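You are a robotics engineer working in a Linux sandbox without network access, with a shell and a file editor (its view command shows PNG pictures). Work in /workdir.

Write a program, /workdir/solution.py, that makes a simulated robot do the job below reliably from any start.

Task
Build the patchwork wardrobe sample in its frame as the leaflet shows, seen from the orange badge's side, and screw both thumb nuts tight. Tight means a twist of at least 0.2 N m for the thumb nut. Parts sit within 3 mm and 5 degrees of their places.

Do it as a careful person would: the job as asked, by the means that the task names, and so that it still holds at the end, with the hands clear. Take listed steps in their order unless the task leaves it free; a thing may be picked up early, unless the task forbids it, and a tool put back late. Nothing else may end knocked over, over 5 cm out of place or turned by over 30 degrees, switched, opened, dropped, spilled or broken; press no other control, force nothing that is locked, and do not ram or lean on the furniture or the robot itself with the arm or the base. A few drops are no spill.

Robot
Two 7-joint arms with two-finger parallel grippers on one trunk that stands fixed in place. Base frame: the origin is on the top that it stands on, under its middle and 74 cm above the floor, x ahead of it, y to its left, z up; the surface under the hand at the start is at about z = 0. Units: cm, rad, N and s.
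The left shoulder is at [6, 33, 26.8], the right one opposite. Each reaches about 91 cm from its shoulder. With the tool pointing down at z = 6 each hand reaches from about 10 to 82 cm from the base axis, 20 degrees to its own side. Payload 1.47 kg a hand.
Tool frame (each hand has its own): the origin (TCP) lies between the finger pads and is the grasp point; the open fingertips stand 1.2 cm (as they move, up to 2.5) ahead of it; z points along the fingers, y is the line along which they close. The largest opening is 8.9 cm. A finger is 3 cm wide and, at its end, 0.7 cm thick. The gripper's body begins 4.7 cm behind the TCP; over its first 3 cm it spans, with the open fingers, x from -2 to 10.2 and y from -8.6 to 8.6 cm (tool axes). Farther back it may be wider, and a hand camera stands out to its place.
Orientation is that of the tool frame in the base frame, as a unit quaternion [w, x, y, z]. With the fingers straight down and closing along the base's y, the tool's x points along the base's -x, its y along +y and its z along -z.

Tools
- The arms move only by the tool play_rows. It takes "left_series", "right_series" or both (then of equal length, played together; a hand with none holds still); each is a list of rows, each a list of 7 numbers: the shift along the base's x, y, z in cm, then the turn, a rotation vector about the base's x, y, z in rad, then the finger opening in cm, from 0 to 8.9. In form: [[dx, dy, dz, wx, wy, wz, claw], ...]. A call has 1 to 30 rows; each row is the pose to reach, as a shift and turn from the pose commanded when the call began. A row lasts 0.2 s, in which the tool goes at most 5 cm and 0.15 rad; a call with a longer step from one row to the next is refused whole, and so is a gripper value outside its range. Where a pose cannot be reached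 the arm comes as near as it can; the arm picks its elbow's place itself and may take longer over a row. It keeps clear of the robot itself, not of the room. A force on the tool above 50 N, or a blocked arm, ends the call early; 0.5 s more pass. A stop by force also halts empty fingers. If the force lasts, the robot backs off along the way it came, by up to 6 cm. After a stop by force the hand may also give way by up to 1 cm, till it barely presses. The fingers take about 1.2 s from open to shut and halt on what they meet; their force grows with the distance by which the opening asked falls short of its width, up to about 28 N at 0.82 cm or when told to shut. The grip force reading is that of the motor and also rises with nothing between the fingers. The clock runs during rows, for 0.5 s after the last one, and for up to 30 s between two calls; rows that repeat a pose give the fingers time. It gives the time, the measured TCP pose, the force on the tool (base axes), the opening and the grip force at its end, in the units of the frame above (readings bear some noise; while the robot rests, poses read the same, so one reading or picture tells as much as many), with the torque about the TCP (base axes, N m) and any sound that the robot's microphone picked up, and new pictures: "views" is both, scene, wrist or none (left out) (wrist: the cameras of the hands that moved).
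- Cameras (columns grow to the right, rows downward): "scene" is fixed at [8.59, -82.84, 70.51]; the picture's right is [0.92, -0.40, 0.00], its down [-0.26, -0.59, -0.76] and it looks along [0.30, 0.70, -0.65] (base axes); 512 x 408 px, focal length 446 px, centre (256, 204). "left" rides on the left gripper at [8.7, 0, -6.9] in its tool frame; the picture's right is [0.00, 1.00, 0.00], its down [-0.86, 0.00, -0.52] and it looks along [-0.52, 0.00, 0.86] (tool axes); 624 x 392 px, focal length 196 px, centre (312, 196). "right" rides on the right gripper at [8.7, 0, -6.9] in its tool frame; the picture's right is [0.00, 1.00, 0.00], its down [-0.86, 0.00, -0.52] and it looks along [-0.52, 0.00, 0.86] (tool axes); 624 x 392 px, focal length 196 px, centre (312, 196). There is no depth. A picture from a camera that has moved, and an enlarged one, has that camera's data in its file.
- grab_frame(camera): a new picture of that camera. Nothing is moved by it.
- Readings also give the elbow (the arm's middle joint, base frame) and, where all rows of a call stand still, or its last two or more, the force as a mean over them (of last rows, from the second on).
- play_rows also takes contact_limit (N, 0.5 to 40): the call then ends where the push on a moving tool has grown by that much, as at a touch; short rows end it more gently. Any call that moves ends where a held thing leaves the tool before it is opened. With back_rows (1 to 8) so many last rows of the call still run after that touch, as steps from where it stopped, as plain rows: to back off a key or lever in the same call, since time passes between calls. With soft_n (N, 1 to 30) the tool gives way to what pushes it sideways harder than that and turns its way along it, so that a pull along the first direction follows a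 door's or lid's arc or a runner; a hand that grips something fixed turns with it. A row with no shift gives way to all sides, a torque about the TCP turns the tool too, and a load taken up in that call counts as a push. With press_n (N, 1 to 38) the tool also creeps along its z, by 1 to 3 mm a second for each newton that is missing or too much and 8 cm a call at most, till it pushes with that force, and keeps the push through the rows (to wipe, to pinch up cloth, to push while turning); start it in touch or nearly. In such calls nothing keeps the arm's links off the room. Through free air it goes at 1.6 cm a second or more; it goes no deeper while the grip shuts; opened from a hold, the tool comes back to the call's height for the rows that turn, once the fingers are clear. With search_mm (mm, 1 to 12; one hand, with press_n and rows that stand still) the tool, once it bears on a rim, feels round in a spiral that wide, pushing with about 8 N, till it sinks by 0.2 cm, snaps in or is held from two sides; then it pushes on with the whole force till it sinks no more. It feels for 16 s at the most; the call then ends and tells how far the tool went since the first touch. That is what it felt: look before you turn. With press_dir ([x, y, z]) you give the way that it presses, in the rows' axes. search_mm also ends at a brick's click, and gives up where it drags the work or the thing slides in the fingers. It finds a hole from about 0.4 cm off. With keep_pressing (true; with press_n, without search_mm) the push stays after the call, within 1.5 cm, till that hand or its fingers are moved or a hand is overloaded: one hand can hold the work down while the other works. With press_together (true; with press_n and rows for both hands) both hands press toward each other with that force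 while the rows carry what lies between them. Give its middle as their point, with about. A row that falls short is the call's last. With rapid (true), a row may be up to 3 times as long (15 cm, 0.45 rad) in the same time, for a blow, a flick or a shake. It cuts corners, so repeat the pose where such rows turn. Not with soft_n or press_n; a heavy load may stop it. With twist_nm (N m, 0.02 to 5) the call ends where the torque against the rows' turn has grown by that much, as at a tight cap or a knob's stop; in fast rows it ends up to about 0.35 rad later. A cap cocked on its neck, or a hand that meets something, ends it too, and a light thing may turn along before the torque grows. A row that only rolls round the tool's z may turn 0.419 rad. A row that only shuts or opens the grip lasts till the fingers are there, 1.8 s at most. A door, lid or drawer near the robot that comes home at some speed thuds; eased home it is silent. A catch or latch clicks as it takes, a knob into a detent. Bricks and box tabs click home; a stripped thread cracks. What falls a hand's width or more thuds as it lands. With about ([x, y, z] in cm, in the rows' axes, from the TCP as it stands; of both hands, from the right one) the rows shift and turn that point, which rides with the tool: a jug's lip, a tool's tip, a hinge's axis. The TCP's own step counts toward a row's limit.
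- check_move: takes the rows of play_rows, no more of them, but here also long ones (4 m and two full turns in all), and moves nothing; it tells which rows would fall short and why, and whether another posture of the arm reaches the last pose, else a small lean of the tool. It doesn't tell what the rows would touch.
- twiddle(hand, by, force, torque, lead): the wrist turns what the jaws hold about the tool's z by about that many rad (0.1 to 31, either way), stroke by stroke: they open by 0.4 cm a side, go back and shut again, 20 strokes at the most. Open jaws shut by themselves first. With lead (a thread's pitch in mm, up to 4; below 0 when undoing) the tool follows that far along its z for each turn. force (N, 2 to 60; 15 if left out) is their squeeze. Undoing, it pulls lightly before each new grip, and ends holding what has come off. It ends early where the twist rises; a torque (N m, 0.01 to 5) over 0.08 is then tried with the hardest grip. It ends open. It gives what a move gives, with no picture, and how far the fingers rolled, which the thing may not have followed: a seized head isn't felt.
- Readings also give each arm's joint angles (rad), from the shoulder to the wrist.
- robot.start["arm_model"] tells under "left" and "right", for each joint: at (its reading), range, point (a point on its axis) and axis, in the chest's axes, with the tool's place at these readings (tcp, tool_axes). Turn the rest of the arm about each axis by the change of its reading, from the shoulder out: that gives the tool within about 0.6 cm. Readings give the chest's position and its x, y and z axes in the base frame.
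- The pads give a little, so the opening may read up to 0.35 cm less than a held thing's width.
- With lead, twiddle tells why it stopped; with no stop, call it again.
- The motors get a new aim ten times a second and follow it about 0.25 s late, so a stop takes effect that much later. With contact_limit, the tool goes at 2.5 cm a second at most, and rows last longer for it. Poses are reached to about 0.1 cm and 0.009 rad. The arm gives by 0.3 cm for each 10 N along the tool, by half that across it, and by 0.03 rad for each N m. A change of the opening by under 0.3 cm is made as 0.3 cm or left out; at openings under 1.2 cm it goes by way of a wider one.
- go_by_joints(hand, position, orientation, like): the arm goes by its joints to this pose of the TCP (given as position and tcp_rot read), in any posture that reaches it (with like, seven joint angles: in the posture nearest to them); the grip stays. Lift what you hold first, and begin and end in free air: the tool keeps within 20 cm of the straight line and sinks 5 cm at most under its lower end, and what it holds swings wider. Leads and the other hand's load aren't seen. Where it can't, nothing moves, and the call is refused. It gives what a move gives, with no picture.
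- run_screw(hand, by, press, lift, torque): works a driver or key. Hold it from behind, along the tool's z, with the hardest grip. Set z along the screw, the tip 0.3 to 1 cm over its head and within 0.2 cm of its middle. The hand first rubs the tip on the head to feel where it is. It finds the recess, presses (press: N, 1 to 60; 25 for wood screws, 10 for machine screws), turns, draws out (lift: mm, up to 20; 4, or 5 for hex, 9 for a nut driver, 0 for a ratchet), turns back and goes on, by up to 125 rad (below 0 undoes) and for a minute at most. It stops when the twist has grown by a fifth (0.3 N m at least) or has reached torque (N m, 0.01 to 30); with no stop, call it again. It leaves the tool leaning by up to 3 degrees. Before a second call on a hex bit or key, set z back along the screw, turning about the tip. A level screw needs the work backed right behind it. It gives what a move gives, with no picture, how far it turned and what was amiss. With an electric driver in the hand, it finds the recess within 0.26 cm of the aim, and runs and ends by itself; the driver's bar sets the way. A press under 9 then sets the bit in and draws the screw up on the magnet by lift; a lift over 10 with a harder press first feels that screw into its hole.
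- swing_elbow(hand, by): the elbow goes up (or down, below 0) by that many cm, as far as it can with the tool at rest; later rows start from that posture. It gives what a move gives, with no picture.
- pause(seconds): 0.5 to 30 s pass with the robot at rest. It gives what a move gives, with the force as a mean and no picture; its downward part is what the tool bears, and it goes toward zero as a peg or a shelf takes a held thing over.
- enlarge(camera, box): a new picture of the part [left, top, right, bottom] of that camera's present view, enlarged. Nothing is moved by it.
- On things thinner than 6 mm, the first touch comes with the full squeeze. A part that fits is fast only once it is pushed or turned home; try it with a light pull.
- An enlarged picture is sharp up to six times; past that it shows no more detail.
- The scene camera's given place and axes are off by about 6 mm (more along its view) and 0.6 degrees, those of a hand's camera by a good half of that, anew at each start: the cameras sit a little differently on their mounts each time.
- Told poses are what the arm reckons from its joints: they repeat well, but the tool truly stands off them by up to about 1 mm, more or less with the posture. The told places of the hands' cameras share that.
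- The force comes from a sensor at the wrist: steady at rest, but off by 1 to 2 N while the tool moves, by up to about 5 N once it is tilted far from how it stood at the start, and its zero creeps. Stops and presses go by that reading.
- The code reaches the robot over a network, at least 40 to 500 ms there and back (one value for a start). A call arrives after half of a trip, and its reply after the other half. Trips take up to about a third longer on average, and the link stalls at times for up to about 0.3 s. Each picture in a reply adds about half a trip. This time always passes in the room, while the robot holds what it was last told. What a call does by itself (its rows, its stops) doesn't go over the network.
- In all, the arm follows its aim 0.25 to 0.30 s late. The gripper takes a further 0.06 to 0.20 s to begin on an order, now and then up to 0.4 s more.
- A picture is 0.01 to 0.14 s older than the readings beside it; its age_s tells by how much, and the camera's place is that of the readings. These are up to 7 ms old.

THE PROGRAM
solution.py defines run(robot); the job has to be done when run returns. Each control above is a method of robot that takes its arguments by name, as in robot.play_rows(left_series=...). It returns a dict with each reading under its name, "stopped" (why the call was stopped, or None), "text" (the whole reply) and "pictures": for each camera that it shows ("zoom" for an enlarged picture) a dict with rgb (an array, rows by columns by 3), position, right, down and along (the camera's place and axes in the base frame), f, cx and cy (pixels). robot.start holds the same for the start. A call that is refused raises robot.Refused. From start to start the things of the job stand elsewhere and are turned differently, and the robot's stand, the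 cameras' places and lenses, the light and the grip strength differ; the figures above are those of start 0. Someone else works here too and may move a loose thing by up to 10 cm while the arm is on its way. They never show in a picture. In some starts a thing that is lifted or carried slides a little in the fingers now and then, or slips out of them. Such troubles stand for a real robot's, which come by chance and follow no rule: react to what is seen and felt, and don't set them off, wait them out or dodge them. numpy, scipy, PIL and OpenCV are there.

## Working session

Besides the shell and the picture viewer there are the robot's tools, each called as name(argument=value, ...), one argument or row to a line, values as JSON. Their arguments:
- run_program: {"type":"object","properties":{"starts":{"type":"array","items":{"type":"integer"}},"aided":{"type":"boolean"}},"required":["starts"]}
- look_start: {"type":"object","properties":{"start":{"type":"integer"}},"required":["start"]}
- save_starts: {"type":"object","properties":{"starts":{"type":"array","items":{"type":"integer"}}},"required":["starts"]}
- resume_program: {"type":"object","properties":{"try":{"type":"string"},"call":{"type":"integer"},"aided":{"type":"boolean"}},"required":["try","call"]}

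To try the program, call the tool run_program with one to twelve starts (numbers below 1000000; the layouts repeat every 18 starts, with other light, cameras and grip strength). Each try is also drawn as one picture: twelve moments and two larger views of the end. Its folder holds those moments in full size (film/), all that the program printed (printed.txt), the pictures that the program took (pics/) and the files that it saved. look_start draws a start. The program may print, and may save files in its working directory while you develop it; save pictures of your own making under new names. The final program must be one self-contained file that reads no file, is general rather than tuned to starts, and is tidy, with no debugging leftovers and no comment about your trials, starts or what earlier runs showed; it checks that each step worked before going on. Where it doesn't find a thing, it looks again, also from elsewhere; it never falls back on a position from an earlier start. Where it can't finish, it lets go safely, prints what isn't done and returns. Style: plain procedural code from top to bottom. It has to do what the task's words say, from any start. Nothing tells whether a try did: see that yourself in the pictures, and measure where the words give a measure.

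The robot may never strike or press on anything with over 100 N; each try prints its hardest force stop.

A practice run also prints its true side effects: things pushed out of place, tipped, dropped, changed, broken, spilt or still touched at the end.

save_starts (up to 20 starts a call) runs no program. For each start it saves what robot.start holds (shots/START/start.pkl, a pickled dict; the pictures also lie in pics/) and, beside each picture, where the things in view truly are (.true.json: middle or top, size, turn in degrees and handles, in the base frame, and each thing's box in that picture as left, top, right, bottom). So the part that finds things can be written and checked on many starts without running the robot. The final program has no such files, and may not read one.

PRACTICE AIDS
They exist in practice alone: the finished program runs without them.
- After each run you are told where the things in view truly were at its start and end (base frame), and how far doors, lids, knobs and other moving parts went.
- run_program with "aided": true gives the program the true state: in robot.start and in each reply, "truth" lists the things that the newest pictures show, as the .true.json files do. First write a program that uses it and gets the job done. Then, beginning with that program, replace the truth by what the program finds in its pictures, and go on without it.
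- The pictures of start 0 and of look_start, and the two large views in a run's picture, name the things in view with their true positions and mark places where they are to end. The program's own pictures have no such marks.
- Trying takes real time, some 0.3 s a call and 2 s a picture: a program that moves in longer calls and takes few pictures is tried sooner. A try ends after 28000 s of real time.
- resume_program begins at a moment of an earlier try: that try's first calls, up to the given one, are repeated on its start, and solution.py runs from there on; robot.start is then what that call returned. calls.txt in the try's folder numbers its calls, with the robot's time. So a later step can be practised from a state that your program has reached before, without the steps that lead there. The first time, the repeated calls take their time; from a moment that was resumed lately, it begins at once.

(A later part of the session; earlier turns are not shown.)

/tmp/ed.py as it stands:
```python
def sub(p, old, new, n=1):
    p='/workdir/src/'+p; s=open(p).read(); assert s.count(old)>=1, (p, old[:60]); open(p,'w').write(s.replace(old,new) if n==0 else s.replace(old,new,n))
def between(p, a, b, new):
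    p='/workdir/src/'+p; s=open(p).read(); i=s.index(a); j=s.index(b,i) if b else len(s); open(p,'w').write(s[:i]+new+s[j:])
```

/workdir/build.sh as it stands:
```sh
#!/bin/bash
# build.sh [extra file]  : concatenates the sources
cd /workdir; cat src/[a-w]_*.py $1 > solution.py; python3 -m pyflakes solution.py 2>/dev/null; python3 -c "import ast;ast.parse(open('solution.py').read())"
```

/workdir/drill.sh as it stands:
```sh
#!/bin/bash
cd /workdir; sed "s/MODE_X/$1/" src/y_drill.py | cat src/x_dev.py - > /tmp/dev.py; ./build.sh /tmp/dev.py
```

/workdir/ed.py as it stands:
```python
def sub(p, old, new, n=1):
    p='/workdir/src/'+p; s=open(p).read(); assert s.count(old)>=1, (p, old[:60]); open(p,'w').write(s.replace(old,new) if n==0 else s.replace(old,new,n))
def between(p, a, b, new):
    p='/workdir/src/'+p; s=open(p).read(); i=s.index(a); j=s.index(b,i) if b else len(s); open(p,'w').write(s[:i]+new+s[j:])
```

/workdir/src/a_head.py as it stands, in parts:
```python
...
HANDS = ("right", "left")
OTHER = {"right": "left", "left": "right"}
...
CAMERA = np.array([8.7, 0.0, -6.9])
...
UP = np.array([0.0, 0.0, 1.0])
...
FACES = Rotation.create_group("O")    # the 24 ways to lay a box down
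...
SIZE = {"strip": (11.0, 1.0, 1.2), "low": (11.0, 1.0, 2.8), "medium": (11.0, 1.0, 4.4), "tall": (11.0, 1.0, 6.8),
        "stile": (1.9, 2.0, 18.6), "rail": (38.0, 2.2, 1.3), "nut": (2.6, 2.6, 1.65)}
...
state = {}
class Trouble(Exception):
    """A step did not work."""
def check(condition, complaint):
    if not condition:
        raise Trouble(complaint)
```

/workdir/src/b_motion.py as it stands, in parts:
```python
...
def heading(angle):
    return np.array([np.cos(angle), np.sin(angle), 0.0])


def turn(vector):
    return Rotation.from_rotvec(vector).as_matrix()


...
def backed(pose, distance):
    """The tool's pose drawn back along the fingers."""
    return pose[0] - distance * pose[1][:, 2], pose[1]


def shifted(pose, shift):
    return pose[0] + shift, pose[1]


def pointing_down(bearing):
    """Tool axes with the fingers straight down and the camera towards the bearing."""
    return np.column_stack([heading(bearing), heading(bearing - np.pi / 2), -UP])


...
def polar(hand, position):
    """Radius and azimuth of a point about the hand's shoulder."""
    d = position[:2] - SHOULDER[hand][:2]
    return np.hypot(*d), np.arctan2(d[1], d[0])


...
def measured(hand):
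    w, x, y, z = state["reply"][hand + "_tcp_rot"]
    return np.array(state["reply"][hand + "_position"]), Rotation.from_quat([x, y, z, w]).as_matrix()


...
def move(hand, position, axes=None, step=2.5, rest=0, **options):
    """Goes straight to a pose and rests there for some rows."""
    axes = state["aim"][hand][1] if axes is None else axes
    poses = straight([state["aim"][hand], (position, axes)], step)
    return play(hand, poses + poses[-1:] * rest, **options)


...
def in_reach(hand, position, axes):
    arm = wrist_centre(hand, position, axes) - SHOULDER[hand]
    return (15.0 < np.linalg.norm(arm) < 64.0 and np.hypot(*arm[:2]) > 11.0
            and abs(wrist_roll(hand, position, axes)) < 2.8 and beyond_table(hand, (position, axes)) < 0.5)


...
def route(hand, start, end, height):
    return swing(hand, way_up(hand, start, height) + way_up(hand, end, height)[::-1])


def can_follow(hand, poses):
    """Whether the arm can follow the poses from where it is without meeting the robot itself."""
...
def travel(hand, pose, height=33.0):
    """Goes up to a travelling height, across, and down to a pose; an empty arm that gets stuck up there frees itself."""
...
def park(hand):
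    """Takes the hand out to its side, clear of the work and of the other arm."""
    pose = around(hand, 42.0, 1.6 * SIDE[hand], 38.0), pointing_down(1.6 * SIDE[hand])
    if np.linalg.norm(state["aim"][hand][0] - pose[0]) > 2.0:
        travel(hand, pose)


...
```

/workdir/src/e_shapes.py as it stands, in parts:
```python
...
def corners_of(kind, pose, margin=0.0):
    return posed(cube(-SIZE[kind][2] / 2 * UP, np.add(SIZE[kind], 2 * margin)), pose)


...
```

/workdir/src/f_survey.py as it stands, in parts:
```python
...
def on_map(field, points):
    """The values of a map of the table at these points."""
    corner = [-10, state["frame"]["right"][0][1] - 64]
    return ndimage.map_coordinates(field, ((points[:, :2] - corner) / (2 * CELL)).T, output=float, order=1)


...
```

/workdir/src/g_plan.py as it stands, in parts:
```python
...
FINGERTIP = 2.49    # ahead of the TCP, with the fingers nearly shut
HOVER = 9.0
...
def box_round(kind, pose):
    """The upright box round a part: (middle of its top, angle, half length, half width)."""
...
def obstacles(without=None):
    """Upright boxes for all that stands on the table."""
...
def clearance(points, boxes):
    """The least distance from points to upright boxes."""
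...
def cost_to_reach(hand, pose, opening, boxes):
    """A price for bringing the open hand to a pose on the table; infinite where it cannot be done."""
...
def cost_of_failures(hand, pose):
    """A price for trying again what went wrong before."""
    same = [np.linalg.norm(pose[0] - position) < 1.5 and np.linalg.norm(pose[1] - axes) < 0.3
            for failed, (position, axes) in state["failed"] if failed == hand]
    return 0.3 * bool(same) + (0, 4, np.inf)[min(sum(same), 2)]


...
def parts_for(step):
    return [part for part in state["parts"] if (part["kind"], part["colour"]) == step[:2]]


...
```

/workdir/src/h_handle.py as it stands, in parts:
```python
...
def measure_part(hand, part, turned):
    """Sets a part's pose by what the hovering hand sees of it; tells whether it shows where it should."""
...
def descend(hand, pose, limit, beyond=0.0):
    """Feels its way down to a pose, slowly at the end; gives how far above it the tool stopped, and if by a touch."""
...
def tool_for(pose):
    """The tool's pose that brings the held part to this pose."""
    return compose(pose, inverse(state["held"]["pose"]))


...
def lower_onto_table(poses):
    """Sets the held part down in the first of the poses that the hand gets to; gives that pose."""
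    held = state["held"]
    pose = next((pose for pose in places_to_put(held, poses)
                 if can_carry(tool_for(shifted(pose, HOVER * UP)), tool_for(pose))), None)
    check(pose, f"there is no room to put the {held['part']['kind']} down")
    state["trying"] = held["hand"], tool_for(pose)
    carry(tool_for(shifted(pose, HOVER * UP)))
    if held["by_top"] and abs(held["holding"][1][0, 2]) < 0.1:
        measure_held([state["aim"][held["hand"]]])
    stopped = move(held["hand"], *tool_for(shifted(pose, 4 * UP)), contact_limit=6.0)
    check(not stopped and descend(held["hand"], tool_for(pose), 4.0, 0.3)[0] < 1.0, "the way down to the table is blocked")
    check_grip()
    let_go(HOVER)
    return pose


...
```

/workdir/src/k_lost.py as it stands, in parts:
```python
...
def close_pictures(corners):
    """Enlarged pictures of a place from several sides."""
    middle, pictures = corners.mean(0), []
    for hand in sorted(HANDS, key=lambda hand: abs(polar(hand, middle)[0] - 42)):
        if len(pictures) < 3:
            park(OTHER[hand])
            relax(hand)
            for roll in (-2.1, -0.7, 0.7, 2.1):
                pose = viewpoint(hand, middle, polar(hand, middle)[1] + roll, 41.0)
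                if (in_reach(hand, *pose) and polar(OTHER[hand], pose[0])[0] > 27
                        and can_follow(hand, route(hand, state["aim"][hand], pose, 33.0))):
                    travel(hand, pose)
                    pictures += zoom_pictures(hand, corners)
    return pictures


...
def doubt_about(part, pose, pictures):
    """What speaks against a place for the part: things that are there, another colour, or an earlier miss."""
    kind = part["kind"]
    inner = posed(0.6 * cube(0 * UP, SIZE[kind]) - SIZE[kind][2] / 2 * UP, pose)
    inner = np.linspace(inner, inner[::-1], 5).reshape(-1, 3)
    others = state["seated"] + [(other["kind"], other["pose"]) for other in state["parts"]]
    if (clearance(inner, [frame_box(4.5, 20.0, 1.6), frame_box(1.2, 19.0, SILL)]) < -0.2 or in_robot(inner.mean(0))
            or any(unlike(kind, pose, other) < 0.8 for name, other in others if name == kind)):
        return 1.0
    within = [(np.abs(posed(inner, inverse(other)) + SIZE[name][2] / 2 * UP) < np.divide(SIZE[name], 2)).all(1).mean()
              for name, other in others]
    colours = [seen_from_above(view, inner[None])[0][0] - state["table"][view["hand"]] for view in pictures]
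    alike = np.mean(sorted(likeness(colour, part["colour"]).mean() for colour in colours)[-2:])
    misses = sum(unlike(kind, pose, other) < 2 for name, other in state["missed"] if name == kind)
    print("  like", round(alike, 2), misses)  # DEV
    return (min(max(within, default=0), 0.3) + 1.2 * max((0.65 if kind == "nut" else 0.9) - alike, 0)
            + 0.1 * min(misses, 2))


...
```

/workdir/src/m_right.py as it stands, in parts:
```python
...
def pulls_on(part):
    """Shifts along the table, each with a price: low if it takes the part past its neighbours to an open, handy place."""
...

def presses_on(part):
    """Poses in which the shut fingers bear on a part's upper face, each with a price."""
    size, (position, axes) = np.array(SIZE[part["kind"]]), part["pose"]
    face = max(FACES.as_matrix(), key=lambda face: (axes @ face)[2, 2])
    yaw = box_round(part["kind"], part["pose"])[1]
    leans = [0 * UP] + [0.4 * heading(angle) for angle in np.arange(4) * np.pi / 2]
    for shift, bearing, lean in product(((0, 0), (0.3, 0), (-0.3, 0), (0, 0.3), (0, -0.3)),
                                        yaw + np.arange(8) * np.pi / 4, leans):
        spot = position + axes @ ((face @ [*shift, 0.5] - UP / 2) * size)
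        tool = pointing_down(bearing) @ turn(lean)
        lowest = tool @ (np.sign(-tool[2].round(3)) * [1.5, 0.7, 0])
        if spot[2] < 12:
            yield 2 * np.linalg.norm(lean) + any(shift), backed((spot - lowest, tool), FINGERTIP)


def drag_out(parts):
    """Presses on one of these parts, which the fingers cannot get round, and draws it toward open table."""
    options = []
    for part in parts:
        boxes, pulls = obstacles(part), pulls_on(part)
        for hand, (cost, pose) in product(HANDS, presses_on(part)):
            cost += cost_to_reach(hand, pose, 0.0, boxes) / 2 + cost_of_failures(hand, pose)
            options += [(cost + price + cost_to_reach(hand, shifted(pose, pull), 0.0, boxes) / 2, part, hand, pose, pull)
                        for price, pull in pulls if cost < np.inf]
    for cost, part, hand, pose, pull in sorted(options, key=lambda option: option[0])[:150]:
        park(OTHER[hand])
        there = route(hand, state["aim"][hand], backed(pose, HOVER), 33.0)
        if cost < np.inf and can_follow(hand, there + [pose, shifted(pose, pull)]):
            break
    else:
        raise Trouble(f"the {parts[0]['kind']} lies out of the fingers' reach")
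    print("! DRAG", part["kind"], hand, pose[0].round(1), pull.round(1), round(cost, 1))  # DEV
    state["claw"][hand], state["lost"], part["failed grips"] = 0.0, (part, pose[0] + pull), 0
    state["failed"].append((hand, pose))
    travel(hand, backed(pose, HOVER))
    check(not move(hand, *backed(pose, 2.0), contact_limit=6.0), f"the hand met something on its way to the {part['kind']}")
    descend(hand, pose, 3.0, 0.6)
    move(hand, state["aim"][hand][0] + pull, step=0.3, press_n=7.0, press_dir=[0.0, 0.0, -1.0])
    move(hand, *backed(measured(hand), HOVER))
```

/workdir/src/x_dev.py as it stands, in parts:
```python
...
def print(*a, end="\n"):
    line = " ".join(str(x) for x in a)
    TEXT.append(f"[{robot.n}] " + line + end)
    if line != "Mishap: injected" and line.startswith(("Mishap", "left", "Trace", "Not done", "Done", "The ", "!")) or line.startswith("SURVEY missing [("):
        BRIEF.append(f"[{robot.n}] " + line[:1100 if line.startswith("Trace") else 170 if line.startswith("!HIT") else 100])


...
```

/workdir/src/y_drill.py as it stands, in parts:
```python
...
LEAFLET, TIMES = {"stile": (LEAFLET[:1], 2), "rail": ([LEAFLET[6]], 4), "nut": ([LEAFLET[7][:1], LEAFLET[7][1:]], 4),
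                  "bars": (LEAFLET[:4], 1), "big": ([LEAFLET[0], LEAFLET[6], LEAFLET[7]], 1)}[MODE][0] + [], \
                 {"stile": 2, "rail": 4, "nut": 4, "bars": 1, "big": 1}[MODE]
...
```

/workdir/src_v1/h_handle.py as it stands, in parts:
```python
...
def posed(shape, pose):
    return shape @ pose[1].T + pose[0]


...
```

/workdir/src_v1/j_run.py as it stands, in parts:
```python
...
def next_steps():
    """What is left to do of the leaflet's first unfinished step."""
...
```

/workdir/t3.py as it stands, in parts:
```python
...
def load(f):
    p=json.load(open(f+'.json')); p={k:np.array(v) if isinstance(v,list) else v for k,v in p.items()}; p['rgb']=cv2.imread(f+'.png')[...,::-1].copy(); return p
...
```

```bash
cd /workdir && python3 - <<'E'
from ed import *
sub('h_handle.py','''    stopped = move(held["hand"], *tool_for(shifted(pose, 4 * UP)), contact_limit=6.0)
    check(not stopped and descend(held["hand"], tool_for(pose), 4.0, 0.3)[0] < 1.0, "the way down to the table is blocked")
''','''    move(held["hand"], *tool_for(shifted(pose, 4 * UP)), contact_limit=6.0)
    left, _ = descend(held["hand"], tool_for(pose), 4.0, 0.3)
    if 0.5 < left < 4.5:
        left, _ = descend(held["hand"], tool_for(pose), 14.0)
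    check(left < 1.0, "the way down to the table is blocked")
''')
sub('h_handle.py','''    """Sets the held part down in the first of the poses that the hand gets to; gives that pose."""
''','''    """Sets the held part down in the first of the poses that the hand gets to; gives that pose.

    A part that has tipped in the fingers touches early, and is levelled by a firmer push.
    """
''')
between('m_right.py','def presses_on','def drag_out','''def presses_on(part):
    """Ways to bear on a part's upper face, as (price, opening, pose): with shut fingers, or with one near its edge."""
    size, (position, axes), box = np.array(SIZE[part["kind"]]), part["pose"], box_round(part["kind"], part["pose"])
    face = max(FACES.as_matrix(), key=lambda face: (axes @ face)[2, 2])
    manners = [(0 * UP, 0.0)] + [(0.4 * heading(angle), 0.0) for angle in np.arange(4) * np.pi / 2]
    manners += [(lean * heading(0), 0.7) for lean in (-0.62, -0.5, 0.5, 0.62)]
    for shift, bearing, (lean, opening) in product(((0, 0), (0.3, 0), (-0.3, 0), (0, 0.3), (0, -0.3)),
                                                   box[1] + np.arange(8) * np.pi / 4, manners):
        spot = position + axes @ ((face @ [*shift, 0.5] - UP / 2) * size)
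        tool = pointing_down(bearing) @ turn(lean)
        lowest = tool @ (np.sign(-tool[2].round(3)) * [1.5, -opening / 2 if opening else 0.7, 0])
        if spot[2] < 12 and not (opening and clearance((spot - 2 * lowest)[None], [box]) < 0.2):
            yield 2 * np.linalg.norm(lean) + any(shift) + opening, opening, backed((spot - lowest, tool), FINGERTIP)


''')
between('m_right.py','def drag_out',None,'''def drag_out(parts):
    """Presses on one of these parts, which the fingers cannot get round, and draws it toward open table."""
    options = []
    for part in parts:
        boxes, pulls = obstacles(part), pulls_on(part)
        for hand, (cost, opening, pose) in product(HANDS, presses_on(part)):
            cost += cost_to_reach(hand, pose, opening, boxes) / 2 + cost_of_failures(hand, pose)
            options += [(cost + price + cost_to_reach(hand, shifted(pose, pull), opening, boxes) / 2,
                         part, hand, opening, pose, pull) for price, pull in pulls if cost < np.inf]
    for cost, part, hand, opening, pose, pull in sorted(options, key=lambda option: option[0])[:150]:
        park(OTHER[hand])
        there = route(hand, state["aim"][hand], backed(pose, HOVER), 33.0)
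        if cost < np.inf and can_follow(hand, there + [pose, shifted(pose, pull)]):
            break
    else:
        raise Trouble(f"the {parts[0]['kind']} lies out of the fingers' reach")
    print("! DRAG", part["kind"], hand, opening, pose[0].round(1), pull.round(1), round(cost, 1))  # DEV
    state["claw"][hand], state["lost"], part["failed grips"] = opening, (part, pose[0] + pull), 0
    state["failed"].append((hand, pose))
    travel(hand, backed(pose, HOVER))
    stopped = move(hand, *backed(pose, 2.0), contact_limit=6.0)
    check(not stopped, f"the hand met something on its way to the {part['kind']}")
    descend(hand, pose, 3.0, 0.6)
    move(hand, state["aim"][hand][0] + pull, step=0.3, press_n=7.0, press_dir=[0.0, 0.0, -1.0])
    move(hand, *backed(measured(hand), HOVER))


''')
sub('k_lost.py','''    """Enlarged pictures of a place from several sides."""
    middle, pictures = corners.mean(0), []
''','''    """Enlarged pictures of a place from several sides from which nothing hides it."""
    middle, pictures, boxes = corners.mean(0), [], obstacles()
''')
sub('k_lost.py','''                if (in_reach(hand, *pose) and polar(OTHER[hand], pose[0])[0] > 27
''','''                sight = np.linspace(middle, posed(CAMERA, pose), 60)[6:]
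                if (in_reach(hand, *pose) and polar(OTHER[hand], pose[0])[0] > 27 and clearance(sight, boxes) > -0.1
''')
sub('k_lost.py','''    print("  like", round(alike, 2), misses)  # DEV
    return (min(max(within, default=0), 0.3) + 1.2 * max((0.65 if kind == "nut" else 0.9) - alike, 0)
            + 0.1 * min(misses, 2))
''','''    sunk = corners_of(kind, pose)[:, 2].min() < 0.3 and on_map(state["bare"], corners_of(kind, pose, 1.5)).max() < 0.3
    print("  like", round(alike, 2), misses, sunk)  # DEV
    return (min(max(within, default=0), 0.3) + 1.2 * max((0.65 if kind == "nut" else 0.9) - alike, 0)
            + 0.1 * min(misses, 2) + 0.15 * sunk)
''')
sub('k_lost.py','''things that are there, another colour, or an earlier miss."""''','''things that are there, another colour, an earlier miss, no table."""''')
E
./build.sh src/x_dev.py; cat tdev.py | head -30; cat > t31.py <<'E'
# drag options at a logged step: t31.py RUN CALL
from tdev import *
d=glob.glob(f'/workdir/runs/{sys.argv[1]}*')[0]; L=pickle.load(open(d+'/log.pkl','rb')); S=[e for e in L if e['tag']=='step']
print([e['call'] for e in S][-22:])
e=[e for e in S if e['call']>=int(sys.argv[2])][0]; state.update(e['state']); print(e['call'])
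for part in [p for s in next_steps() for p in parts_for(s)]:
    print(part['kind'],part['rest'],corners_of(part['kind'],part['pose']).mean(0).round(2),part['pose'][1].round(2), state['frame'])
    boxes,pulls=obstacles(part),pulls_on(part); print([(round(c,1),p.round(1)) for c,p in pulls])
    for hand,(cost,op,pose) in product(HANDS,presses_on(part)):
        c=cost_to_reach(hand,pose,op,boxes)
        if c<np.inf: print(hand,op,pose[0].round(1),pose[1][:,2].round(2),round(c,1),[round(cost_to_reach(hand,shifted(pose,p),op,boxes),1) for _,p in pulls])
E
python3 t31.py 039_start176 1000
```

```text
import sys,time,glob,numpy as np
np.set_printoptions(suppress=True,linewidth=200)
from ds import *
for f in sorted(glob.glob('/workdir/src/[a-w]_*.py')): exec(compile(open(f).read(),f,'exec'))
def draw(p,ends,k=1,col=(0,255,0),im=None):
    if im is None: im=cv2.resize(p['rgb'].copy(),None,fx=k,fy=k,interpolation=cv2.INTER_CUBIC)
    for e in ends:
        m=e.mean(0); e=m+(e-m)*0.6
        uv=np.clip((e*k-0.5)*16,-1e6,1e6).astype(int); cv2.line(im,tuple(uv[0]),tuple(uv[1]),col,1,cv2.LINE_AA,4)
    return im
def truth(s):
    T={}
    for f in glob.glob(f'/workdir/shots/{s%18}/pics/*.true.json'):
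        for t in json.load(open(f))['things']: T[(t['name'],*t['centre'])]=t
    return list(T.values())
[614, 643, 662, 664, 869, 893, 895, 967, 999, 1025, 1085, 1143, 1203, 1261, 1319, 1381, 1439, 1499, 1557, 1617, 1675, 1735]
1025
strip fallen [38.64 10.83  2.14] [[ 0.04 -1.    0.01]
 [ 1.    0.04  0.01]
 [-0.01  0.01  1.  ]] {'left': (array([40.63767703, -1.02801432,  0.        ]), np.float64(0.001001037833486635)), 'right': (array([40.40320921, -0.94916286,  0.        ]), np.float64(0.0008948372515066946))}
[(np.float64(-0.8), array([-4.,  0.,  0.])), (np.float64(-0.6), array([-5.7, -5.7,  0. ])), (np.float64(-0.5), array([-3.7, -1.5,  0. ])), (np.float64(-0.3), array([-3.7,  1.5,  0. ]))]
right 0.7 [36.6 10.9  4.6] [ 0.58 -0.02 -0.81] 4.5 [np.float64(1.1), np.float64(1.6), np.float64(0.8), np.float64(1.0)]
right 0.7 [36.8 10.9  4.8] [ 0.48 -0.02 -0.88] 5.7 [np.float64(1.1), np.float64(1.3), np.float64(0.8), np.float64(1.0)]
right 0.7 [36.8 10.9  4.8] [ 0.48 -0.02 -0.88] 5.7 [np.float64(1.1), np.float64(1.3), np.float64(0.8), np.float64(1.0)]
right 0.7 [36.6 10.9  4.6] [ 0.58 -0.02 -0.81] 4.5 [np.float64(1.1), np.float64(1.6), np.float64(0.8), np.float64(1.0)]
left 0.7 [36.6 10.9  4.6] [ 0.58 -0.02 -0.81] 4.8 [np.float64(1.6), np.float64(1.8), np.float64(1.2), inf]
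left 0.7 [36.8 10.9  4.8] [ 0.48 -0.02 -0.88] 5.9 [np.float64(1.5), np.float64(1.5), np.float64(1.1), np.float64(1.5)]
left 0.7 [36.8 10.9  4.8] [ 0.48 -0.02 -0.88] 5.9 [np.float64(1.5), np.float64(1.5), np.float64(1.1), np.float64(1.5)]
left 0.7 [36.6 10.9  4.6] [ 0.58 -0.02 -0.81] 4.8 [np.float64(1.6), np.float64(1.8), np.float64(1.2), inf]
```

```bash
cd /workdir && python3 - <<'E'
from ed import *
sub('m_right.py','''    travel(hand, backed(pose, HOVER))
    stopped = move(hand, *backed(pose, 2.0), contact_limit=6.0)
''','''    travel(hand, backed(pose, HOVER))
    before = corners_of(part["kind"], part["pose"])
    measure_part(hand, part, 0)
    pose = shifted(pose, (corners_of(part["kind"], part["pose"]) - before).mean(0))
    stopped = move(hand, *backed(pose, 2.0), contact_limit=6.0)
''')
E
sed -i 's/LEAFLET\[:4\], 1)/LEAFLET[:5], 1)/' src/y_drill.py; ./drill.sh bars
```

```text
(no output)
```

run_program(
  starts=[176,181,183,189],
)

```text
start 176: the program ran to its end; ended at 2417 s after 1466 calls; force stops 1, the hardest at 50 N; side effects: none; picture: runs/040_start176/film.png
truly, at the start (base frame, cm): grooved stile middle [42.4, 41.0, 10.6], turned -97.0 degrees; grooved stile middle [40.4, -47.8, 10.6], turned -101.0 degrees; tall panel middle [42.8, 29.0, 4.0], turned -87.0 degrees; trim strip middle [23.9, 15.0, 0.6], turned -80.0 degrees; medium panel middle [22.7, -31.8, 2.8], turned -89.0 degrees; trim strip middle [18.4, 1.7, 0.6], turned 52.0 degrees; low panel middle [44.5, -34.1, 1.4], turned 41.0 degrees; medium panel middle [38.0, 28.7, 2.8], turned -87.0 degrees; trim strip middle [14.5, -22.3, 0.6], turned 24.0 degrees; tall panel middle [32.3, -31.6, 4.0], turned -89.0 degrees; trim strip middle [52.3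, -2.4, 0.6], turned 90.0 degrees; low panel middle [30.4, 46.5, 1.4], turned 176.0 degrees; medium panel middle [33.2, 28.5, 2.8], turned -87.0 degrees; trim strip middle [14.4, 12.3, 0.6], turned -40.0 degrees; low panel middle [17.8, 43.0, 1.4], turned 89.0 degrees; tall panel middle [27.5, -31.7, 4.0], turned -89.0 degrees
truly, at the end (base frame, cm): grooved stile middle [40.5, 5.0, 11.6], turned -90.0 degrees; grooved stile middle [40.5, -7.0, 11.6], turned -90.0 degrees; tall panel middle [32.5, -11.6, 1.3], turned -91.0 degrees; trim strip middle [23.9, 15.0, 0.6], turned -80.0 degrees; medium panel middle [22.7, -31.8, 2.8], turned -89.0 degrees; trim strip middle [18.4, 1.7, 0.6], turned 52.0 degrees; low panel middle [44.5, -34.1, 1.4], turned 41.0 degrees; medium panel middle [40.5, -1.0, 6.2], turned -90.0 degrees; trim strip middle [14.5, -22.3, 0.6], turned 24.0 degrees; tall panel middle [32.3, -31.6, 4.0], turned -89.0 degrees; trim strip middle [52.3, -2.4, 0.6], turned 90.0 degrees; low panel middle [30.4, 46.5, 1.4], turned 176.0 degrees; medium panel middle [40.5, -12.9, 6.2], turned 90.0 degrees; trim strip middle [14.4, 12.3, 0.6], turned -40.0 degrees; low panel middle [17.8, 43.0, 1.4], turned 89.0 degrees; tall panel middle [27.5, -31.7, 4.0], turned -89.0 degrees
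[175] !INJECT tall [41. 23. 37.]
[247] ! SEARCH tall [43.9 25.   2. ] [ 0.01  1.   -0.  ] 0.8 0.0
[288] !INJECT medium [33. 27.  9.]
[361] ! SEARCH medium [45.  24.7  2. ] [ 0.02 -1.    0.02] 0.53 0.3
[374] ! SEARCH medium [33.3 28.3  2.8] [-0. -0.  1.] 0.87 0.0
[377] !PLAN ('medium', 'white', -1) right [33.3 28.3  5. ] 1.3 set_in 556.2
[406] !PLAN ('tall', 'dark', 1) left [47.1 24.   2. ] 0.6 hand_over 620.2
[420] ! OVER tall [ 0.11 -0.06 -0.02] [0.01 0.01 0.01] [0.83 0.46 0.52 0.56 0.45]
[449] !INJECT tall [23. -9. 24.]
[521] ! SEARCH tall [23.7 -8.9  3.4] [-0.  0. -1.] 0.94 0.0
[536] Mishap: the tall was stopped on its way: stopped in row 3 (left hand): the held thing left the tool;
[609] ! SEARCH tall [44.6 -3.3  3.4] [ 0.    0.01 -1.  ] 0.34 1.0
[621] ! SEARCH tall [29.8 -7.6  4.5] [-0.    0.21  0.98] 0.47 0.61
[637] ! SEARCH tall [ 40.8 -11.6   4.9] [0.   0.1  0.99] 0.52 1.0
[649] ! SEARCH tall [38.6 11.4  5. ] [-0.    0.01 -1.  ] 0.75 0.0
[651] ! DRAG tall right 0.0 [38.2 11.4 10.9] [-4.  0.  0.] 0.7
[728] ! SEARCH tall [35.4 11.6  2. ] [-0.    1.    0.08] 0.85 0.0
[730] ! DRAG tall right 0.0 [35.4 11.6  5. ] [-5.7 -5.7  0. ] 0.8
[737] !HIT ['play', 'play', 'move', 'drag_out', 'do_one'] right [32.23, 8.67, 4.68] ight hand): the force on the tool passed its limit at 50 N ( [20.61, -24.39, 51.29]
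[809] ! SEARCH tall [32.7  8.9  1.7] [-0.03  0.95  0.32] 0.82 0.0
[811] ! DRAG tall right 0.0 [32.9  8.8  4.6] [-0. -8.  0.] 1.4
[890] ! SEARCH tall [32.8  1.4  1.5] [ 0.02 -0.97  0.26] 0.87 0.0
[893] ! DRAG tall left 0.0 [32.9  1.3  4.5] [-0. -4.  0.] 1.7
[970] ! SEARCH tall [32.4 -1.5  1.4] [ 0.02 -0.97  0.25] 0.87 0.0
...
[1299] ! SEARCH tall [ 32.3 -11.7   1.3] [-0.02  0.98  0.21] 0.88 0.0
[1302] ! DRAG tall left 0.0 [ 32.4 -11.7   4.3] [-0. -8.  0.] 1.5
[1380] ! SEARCH tall [ 32.4 -19.6   1.2] [ 0.02  0.98 -0.18] 0.83 0.0
[1385] ! DRAG tall left 0.0 [ 32.5 -19.6   4.1] [0. 8. 0.] 1.9
[1464] ! SEARCH tall [ 32.4 -11.5   1.3] [-0.01  0.98  0.21] 0.89 0.0
[1466] Not done: dark tall (left), brass strip (left), brass strip (middle), brass strip (right), brown med

start 181: the program ran to its end; ended at 4982 s after 2445 calls; force stops 1, the hardest at 50 N; side effects: none; picture: runs/040_start181/film.png
truly, at the start (base frame, cm): grooved stile middle [42.0, 41.2, 10.6], turned -85.0 degrees; grooved stile middle [23.4, -45.0, 10.6], turned -89.0 degrees; tall panel middle [33.8, 26.3, 4.0], turned -98.0 degrees; medium panel middle [21.2, -34.1, 2.8], turned -96.0 degrees; trim strip middle [8.8, 20.9, 0.6], turned -103.0 degrees; low panel middle [36.1, -42.2, 1.4], turned 89.0 degrees; medium panel middle [29.1, 27.0, 2.8], turned -98.0 degrees; trim strip middle [0.7, -16.5, 0.6], turned 7.0 degrees; tall panel middle [30.8, -35.1, 4.0], turned -96.0 degrees; trim strip middle [12.9, 4.5, 0.6], turned 114.0 degrees; low panel middle [18.7, 17.6, 1.4], turned 170.0 degrees; medium panel middle [24.3, 27.6, 2.8], turned -98.0 degrees; trim strip middle [21.3, -16.5, 0.6], turned 64.0 degrees; low panel middle [25.9, 53.5, 1.4], turned 43.0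 degrees; trim strip middle [46.3, -9.1, 0.6], turned 67.0 degrees; tall panel middle [26.0, -34.6, 4.0], turned -96.0 degrees
truly, at the end (base frame, cm): grooved stile middle [35.5, 5.0, 11.6], turned -90.0 degrees; grooved stile middle [35.5, -6.9, 11.6], turned -90.0 degrees; tall panel middle [35.5, 11.0, 7.4], turned 90.0 degrees; trim strip middle [35.6, -12.9, 9.0], turned 90.0 degrees; medium panel middle [35.5, 10.9, 14.2], turned -90.0 degrees; trim strip middle [35.5, 10.9, 17.0], turned 90.0 degrees; low panel middle [36.1, -42.2, 1.4], turned 89.0 degrees; medium panel middle [35.5, -1.0, 6.2], turned -90.0 degrees; tall panel middle [30.8, -35.1, 4.0], turned -96.0 degrees; trim strip middle [35.6, -12.8, 13.0], turned 90.0 degrees; low panel middle [18.7, 19.2, 1.4], turned -178.0 degrees; medium panel middle [35.5, -12.9, 6.2], turned -90.0 degrees; trim strip middle [35.6, -1.0, 9.0], turned 90.0 degrees; low panel middle [35.5, -12.9, 11.0], turned 90.0 degrees; trim strip middle [35.5, -0.9, 17.0], turned 90.0 degrees; tall panel middle [35.5, -0.9, 13.0], turned -90.0 degrees
[97] SURVEY missing [('tall', 'red')] [('strip', 0.39), ('nut', 0.38), ('nut', 0.35)]
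[165] !INJECT tall [34. 28. 10.]
[238] ! SEARCH tall [33.7 26.4  4. ] [-0.  0. -1.] 0.84 0.0
[240] !PLAN ('tall', 'dark', 1) left [33.8 26.4  7.4] 1.1 set_in 408.7
[277] !INJECT medium [28. 13. 35.]
[348] ! SEARCH medium [29.5 12.   2. ] [-0.01  1.   -0.07] 0.66 0.0
[365] ! SEARCH medium [28.9 27.1  2.8] [-0.    0.01 -1.  ] 0.89 1.0
[379] ! SEARCH medium [29.6 12.1  2. ] [-0.02 -1.    0.06] 0.75 0.0
[408] ! DRAG medium right 0.0 [29.6 12.1  5. ] [-7.4 -3.1  0. ] -0.3
[414] !HIT ['play', 'play', 'move', 'drag_out', 'do_one'] right [22.4, 9.06, 4.16] ight hand): the force on the tool passed its limit at 50 N ( [9.19, -20.61, 53.7]
[498] ! SEARCH medium [23.6 10.   1.1] [-0.    0.95  0.3 ] 0.61 0.0
[512] ! SEARCH medium [33.1 13.4  1.1] [-0.01  1.    0.02] 0.55 1.0
[535] ! SEARCH medium [23.6 10.   1.1] [ 0.    0.95 -0.3 ] 0.52 0.0
[536] !PLAN ('medium', 'white', -1) left [25.7 10.   1.8] 6.4 lay_down 1045.2
[622] ! SEARCH medium [47.   7.2  0.5] [-0.  1.  0.] 0.98 0.0
[623] !PLAN ('medium', 'white', -1) left [44.8  7.2  0.5] 0.9 hand_over 1208.2
[637] ! OVER medium [ 0.04  0.17 -0.13] [ 0.01  0.03 -0.  ] [0.98 0.64 0.43 0.62 0.27]
[666] !INJECT medium [20. -1. 35.]
[736] ! SEARCH medium [  7.5 -24.9   5. ] [ 0.76 -0.6   0.24] 0.37 0.07
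[753] ! SEARCH medium [17.9 -2.3  0.4] [ 0.  1. -0.] 0.96 0.0
[754] !PLAN ('medium', 'white', -1) left [15.7 -2.1  0.4] 1.2 hand_over 1475.2
[768] ! OVER medium [-0.18 -0.   -0.05] [-0.02 -0.01 -0.  ] [0.95 0.4  0.55 0.35 0.45]
[825] !INJECT strip [13.  3. 22.]
[914] ! SEARCH strip [9.7 2.6 0.5] [-0. -1. -0.] 0.63 0.0
...
[2346] ! SEARCH strip [14.9  4.   0.5] [ 0.  1. -0.] 0.65 0.0
[2370] ! SEARCH strip [14.9  3.9  0.5] [-0. -1. -0.] 0.64 0.0
[2386] ! SEARCH strip [14.7  3.8  0.5] [-0.  1.  0.] 0.91 0.0
[2387] !PLAN ('strip', 'brass', -1) right [15.3  3.7  0.5] 0.6 hand_over 4830.6
[2401] ! OVER strip [ 0.02 -0.06  0.11] [ 0.    0.   -0.01] [0.86 0.63 0.64 0.54 0.39]
[2445] Not done: white low (left), dark low (middle), red tall (right), metal rail (middle), black nut (lef

start 183: the program ran to its end; ended at 4178 s after 2768 calls; force stops 0; side effects: none; picture: runs/040_start183/film.png
truly, at the start (base frame, cm): grooved stile middle [41.4, 34.9, 10.6], turned -104.0 degrees; grooved stile middle [38.8, -53.3, 10.6], turned -57.0 degrees; tall panel middle [43.9, 23.1, 4.0], turned -90.0 degrees; trim strip middle [14.1, 10.3, 0.6], turned -74.0 degrees; medium panel middle [21.8, -34.1, 2.8], turned -95.0 degrees; trim strip middle [23.7, -6.8, 0.6], turned -46.0 degrees; low panel middle [17.5, -44.5, 1.4], turned -6.0 degrees; medium panel middle [39.1, 23.1, 2.8], turned -90.0 degrees; trim strip middle [11.4, -15.6, 0.6], turned -21.0 degrees; tall panel middle [31.4, -35.0, 4.0], turned -95.0 degrees; trim strip middle [16.9, -2.4, 0.6], turned -90.0 degrees; low panel middle [27.3, 38.3, 1.4], turned 71.0 degrees; medium panel middle [34.3, 23.1, 2.8], turned -90.0 degrees; trim strip middle [20.5, 11.1, 0.6], turned 87.0 degrees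; low panel middle [24.7, 23.0, 2.0], turned -90.0 degrees; trim strip middle [52.4, -3.7, 0.6], turned -26.0 degrees
truly, at the end (base frame, cm): grooved stile middle [40.5, -11.9, 11.6], turned -90.0 degrees; grooved stile middle [40.5, 0.0, 11.6], turned 90.0 degrees; tall panel middle [40.6, 6.0, 7.4], turned 90.0 degrees; trim strip middle [40.6, -5.9, 9.0], turned -90.0 degrees; medium panel middle [40.5, 6.0, 14.2], turned 90.0 degrees; trim strip middle [40.6, 6.0, 11.4], turned -90.0 degrees; low panel middle [17.5, -44.5, 1.4], turned -6.0 degrees; medium panel middle [40.6, -5.9, 6.2], turned 90.0 degrees; trim strip middle [40.6, 6.0, 17.0], turned 90.0 degrees; tall panel middle [40.6, -6.0, 13.0], turned 90.0 degrees; low panel middle [27.3, 38.3, 1.4], turned 71.0 degrees; medium panel middle [40.6, -17.9, 6.2], turned -90.0 degrees; trim strip middle [40.6, -5.9, 17.0], turned -90.0 degrees; low panel middle [40.5, -17.9, 11.0], turned -90.0 degrees; trim strip middle [40.6, -17.8, 9.0], turned 90.0 degrees; tall panel middle [26.6, -34.5, 4.0], turned -95.0 degrees
[171] !INJECT tall [44. 24. 11.]
[246] ! SEARCH tall [43.7 23.2  4. ] [ 0.    0.01 -1.  ] 0.83 0.0
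[248] !PLAN ('tall', 'dark', 1) left [43.8 23.2  7.4] 0.9 set_in 356.3
[283] !INJECT medium [30. -5. 35.]
[355] ! SEARCH medium [  1.8 -21.3   0.5] [ 0. -1. -0.] 0.99 0.0
[400] ! DRAG medium right 0.0 [  1.6 -21.1   3.5] [0. 4. 0.] 2.8
[476] ! SEARCH medium [  1.8 -17.3   0.5] [-0.  1.  0.] 1.0 0.0
[483] !PLAN ('medium', 'red', 0) right [  0.1 -18.7   0.5] 3.0 lay_down 693.5
[571] ! SEARCH medium [53.   8.   0.5] [-0.  1.  0.] 1.0 0.0
[572] !PLAN ('medium', 'red', 0) left [50.8  8.   0.5] 1.0 hand_over 833.7
[586] ! OVER medium [ 0.12 -0.03  0.01] [-0.   -0.    0.01] [0.93 0.38 0.45 0.35 0.5 ]
[615] !INJECT medium [11. -2. 35.]
[689] ! SEARCH medium [14.3 -0.9  0.6] [0. 1. 0.] 0.9 0.0
[692] !PLAN ('medium', 'red', 0) right [16.5 -0.7  0.6] 5.9 hand_over 1052.1
[700] Mishap: the fingers met something on their way to the medium
[766] !PLAN ('medium', 'red', 0) right [16.6 -0.7  0.5] 8.6 hand_over 1147.6
[781] ! OVER medium [-0.26 -0.34 -0.22] [ 0.02 -0.04  0.  ] [0.98 0.59 0.45 0.42 0.55]
[838] !INJECT strip [30. -2. 32.]
[897] !GONE strip [24. -7.  1.]
[919] ! SEARCH strip [15.  -2.   1.4] [ 0.15 -0.96 -0.24] 0.59 0.0
[931] ! SEARCH strip [22.6 -7.7  0.6] [-0. -0.  1.] 0.87 0.0
[972] !INJECT strip [23. -9. 32.]
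[1056] ! SEARCH strip [14.9 -2.   1.4] [-0.15  0.96 -0.24] 0.59 0.0
[1079] ! SEARCH strip [21.3 -9.   0.7] [-0. -0.  1.] 0.69 0.0
...
[2526] Mishap: the strip lies out of the fingers' reach
[2587] Mishap: the strip lies out of the fingers' reach
[2646] Mishap: the strip lies out of the fingers' reach
[2707] Mishap: the strip lies out of the fingers' reach
[2766] Mishap: the strip lies out of the fingers' reach
[2768] Not done: brass strip (right), white low (left), dark low (middle), red tall (right), metal rail (mi

start 189: the program ran to its end; ended at 5439 s after 2901 calls; force stops 0; side effects: none; picture: runs/040_start189/film.png
truly, at the start (base frame, cm): grooved stile middle [35.4, 45.4, 10.6], turned -98.0 degrees; grooved stile middle [24.4, -41.7, 10.6], turned -97.0 degrees; tall panel middle [38.7, 27.5, 4.0], turned -90.0 degrees; trim strip middle [10.7, -2.4, 0.6], turned 102.0 degrees; medium panel middle [19.0, -29.6, 2.8], turned -92.0 degrees; trim strip middle [8.5, -12.0, 0.6], turned -178.0 degrees; medium panel middle [33.9, 27.5, 2.8], turned -90.0 degrees; trim strip middle [5.5, 12.0, 0.6], turned 84.0 degrees; tall panel middle [28.6, -30.0, 4.0], turned -92.0 degrees; trim strip middle [13.7, 9.2, 0.6], turned -7.0 degrees; low panel middle [9.3, 25.4, 1.4], turned 4.0 degrees; medium panel middle [29.1, 27.6, 2.8], turned -90.0 degrees; trim strip middle [15.3, -1.9, 0.6], turned -99.0 degrees; low panel middle [19.9, 41.8, 1.4], turned 40.0 degrees; trim strip middle [42.2, 12.6, 0.6], turned -133.0 degrees; tall panel middle [23.8, -29.8, 4.0], turned -92.0 degrees
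truly, at the end (base frame, cm): grooved stile middle [30.5, 5.0, 11.6], turned -90.0 degrees; grooved stile middle [30.5, -7.0, 11.6], turned -90.0 degrees; tall panel middle [30.5, 10.9, 7.4], turned -90.0 degrees; trim strip middle [11.4, -2.6, 0.5], turned 106.0 degrees; low panel middle [15.8, -56.1, 1.4], turned -77.0 degrees; medium panel middle [30.5, -1.0, 6.2], turned 90.0 degrees; trim strip middle [5.1, 12.2, 0.6], turned 86.0 degrees; low panel middle [9.3, 25.4, 1.4], turned 4.0 degrees; medium panel middle [30.6, -13.0, 6.2], turned -90.0 degrees; trim strip middle [30.6, -13.0, 9.0], turned -90.0 degrees; low panel middle [23.9, -3.2, 0.5], turned -90.0 degrees; trim strip middle [37.7, 11.7, 0.5], turned -105.0 degrees; tall panel middle [23.8, -29.8, 4.0], turned -93.0 degrees; top rail middle [21.4, -1.0, 0.7], turned -90.0 degrees; thumb nut middle [50.0, 25.4, 0.9], turned -10.0 degrees; thumb nut middle [5.8, -18.3, 0.9], turned -154.0 degrees
[178] !INJECT tall [33. 18. 37.]
[251] ! SEARCH tall [31.9 36.4  3.7] [-0.06 -0.01 -1.  ] 0.82 0.0
[255] !PLAN ('tall', 'dark', 1) left [31.9 36.6  7.1] 1.2 set_in 407.5
[290] !INJECT medium [23.  2. 35.]
[362] ! SEARCH medium [26.2  3.7  3.8] [0. 0. 1.] 0.89 0.0
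[391] !PLAN ('medium', 'red', 0) left [26.2  3.7  6. ] 2.7 lay_down 651.6
[482] ! SEARCH medium [41.  -2.   2.2] [0. 0. 1.] 0.98 0.0
[498] !INJECT medium [41. -1. 25.]
[572] ! SEARCH medium [37.9 -5.   0.6] [0. 1. 0.] 0.96 0.0
[575] ! DRAG medium left 0.0 [37.9 -5.   3.6] [7.4 3.1 0. ] -3.1
[656] ! SEARCH medium [45.2 -2.   0.5] [-0.  1.  0.] 0.99 0.0
[657] !PLAN ('medium', 'red', 0) right [47.4 -2.   0.5] 0.6 hand_over 1099.5
[671] ! OVER medium [ 0.19  0.11 -0.04] [-0.01  0.03  0.  ] [0.93 0.65 0.59 0.6  0.45]
[725] !INJECT strip [15.  9.  6.]
[808] ! SEARCH strip [13.6  9.   0.6] [ 0. -0. -1.] 0.7 0.0
[829] ! SEARCH strip [13.6  9.   0.6] [-0.  0. -1.] 0.66 0.0
[851] ! SEARCH strip [ 5.6 11.9  0.5] [-0.01  0.02 -1.  ] 0.66 1.0
[890] !INJECT strip [40. 11. 32.]
[964] ! SEARCH strip [37.8 11.5  0.5] [ 0. -1.  0.] 0.8 0.0
[1001] !INJECT strip [11. -4. 28.]
[1089] ! SEARCH strip [11.3 -2.6  0.5] [ 0.  1. -0.] 0.69 0.0
[1113] ! SEARCH strip [11.3 -2.7  0.4] [ 0.   -1.    0.02] 0.68 0.0
[1137] ! SEARCH strip [11.3 -2.6  0.5] [-0. -1. -0.] 0.68 0.0
[1200] !INJECT tall [21. -2. 37.]
...
[2798] ! SEARCH low [24.   4.7  0.5] [-0.  1. -0.] 0.81 0.15
[2799] ! DRAG low left 0.0 [23.7  4.7  3.6] [-0. -8.  0.] 2.7
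[2878] ! SEARCH low [24.  -3.4  0.5] [-0.  1.  0.] 0.77 0.15
[2887] ! SEARCH low [ 17.  -29.3   1. ] [ 0.05 -1.    0.01] 0.69 0.1
[2899] ! SEARCH low [23.9 -3.3  0.5] [-0. -1.  0.] 0.67 0.15
[2901] Not done: brown low (right), brass strip (left), brass strip (middle), brass strip (right), white lo
```

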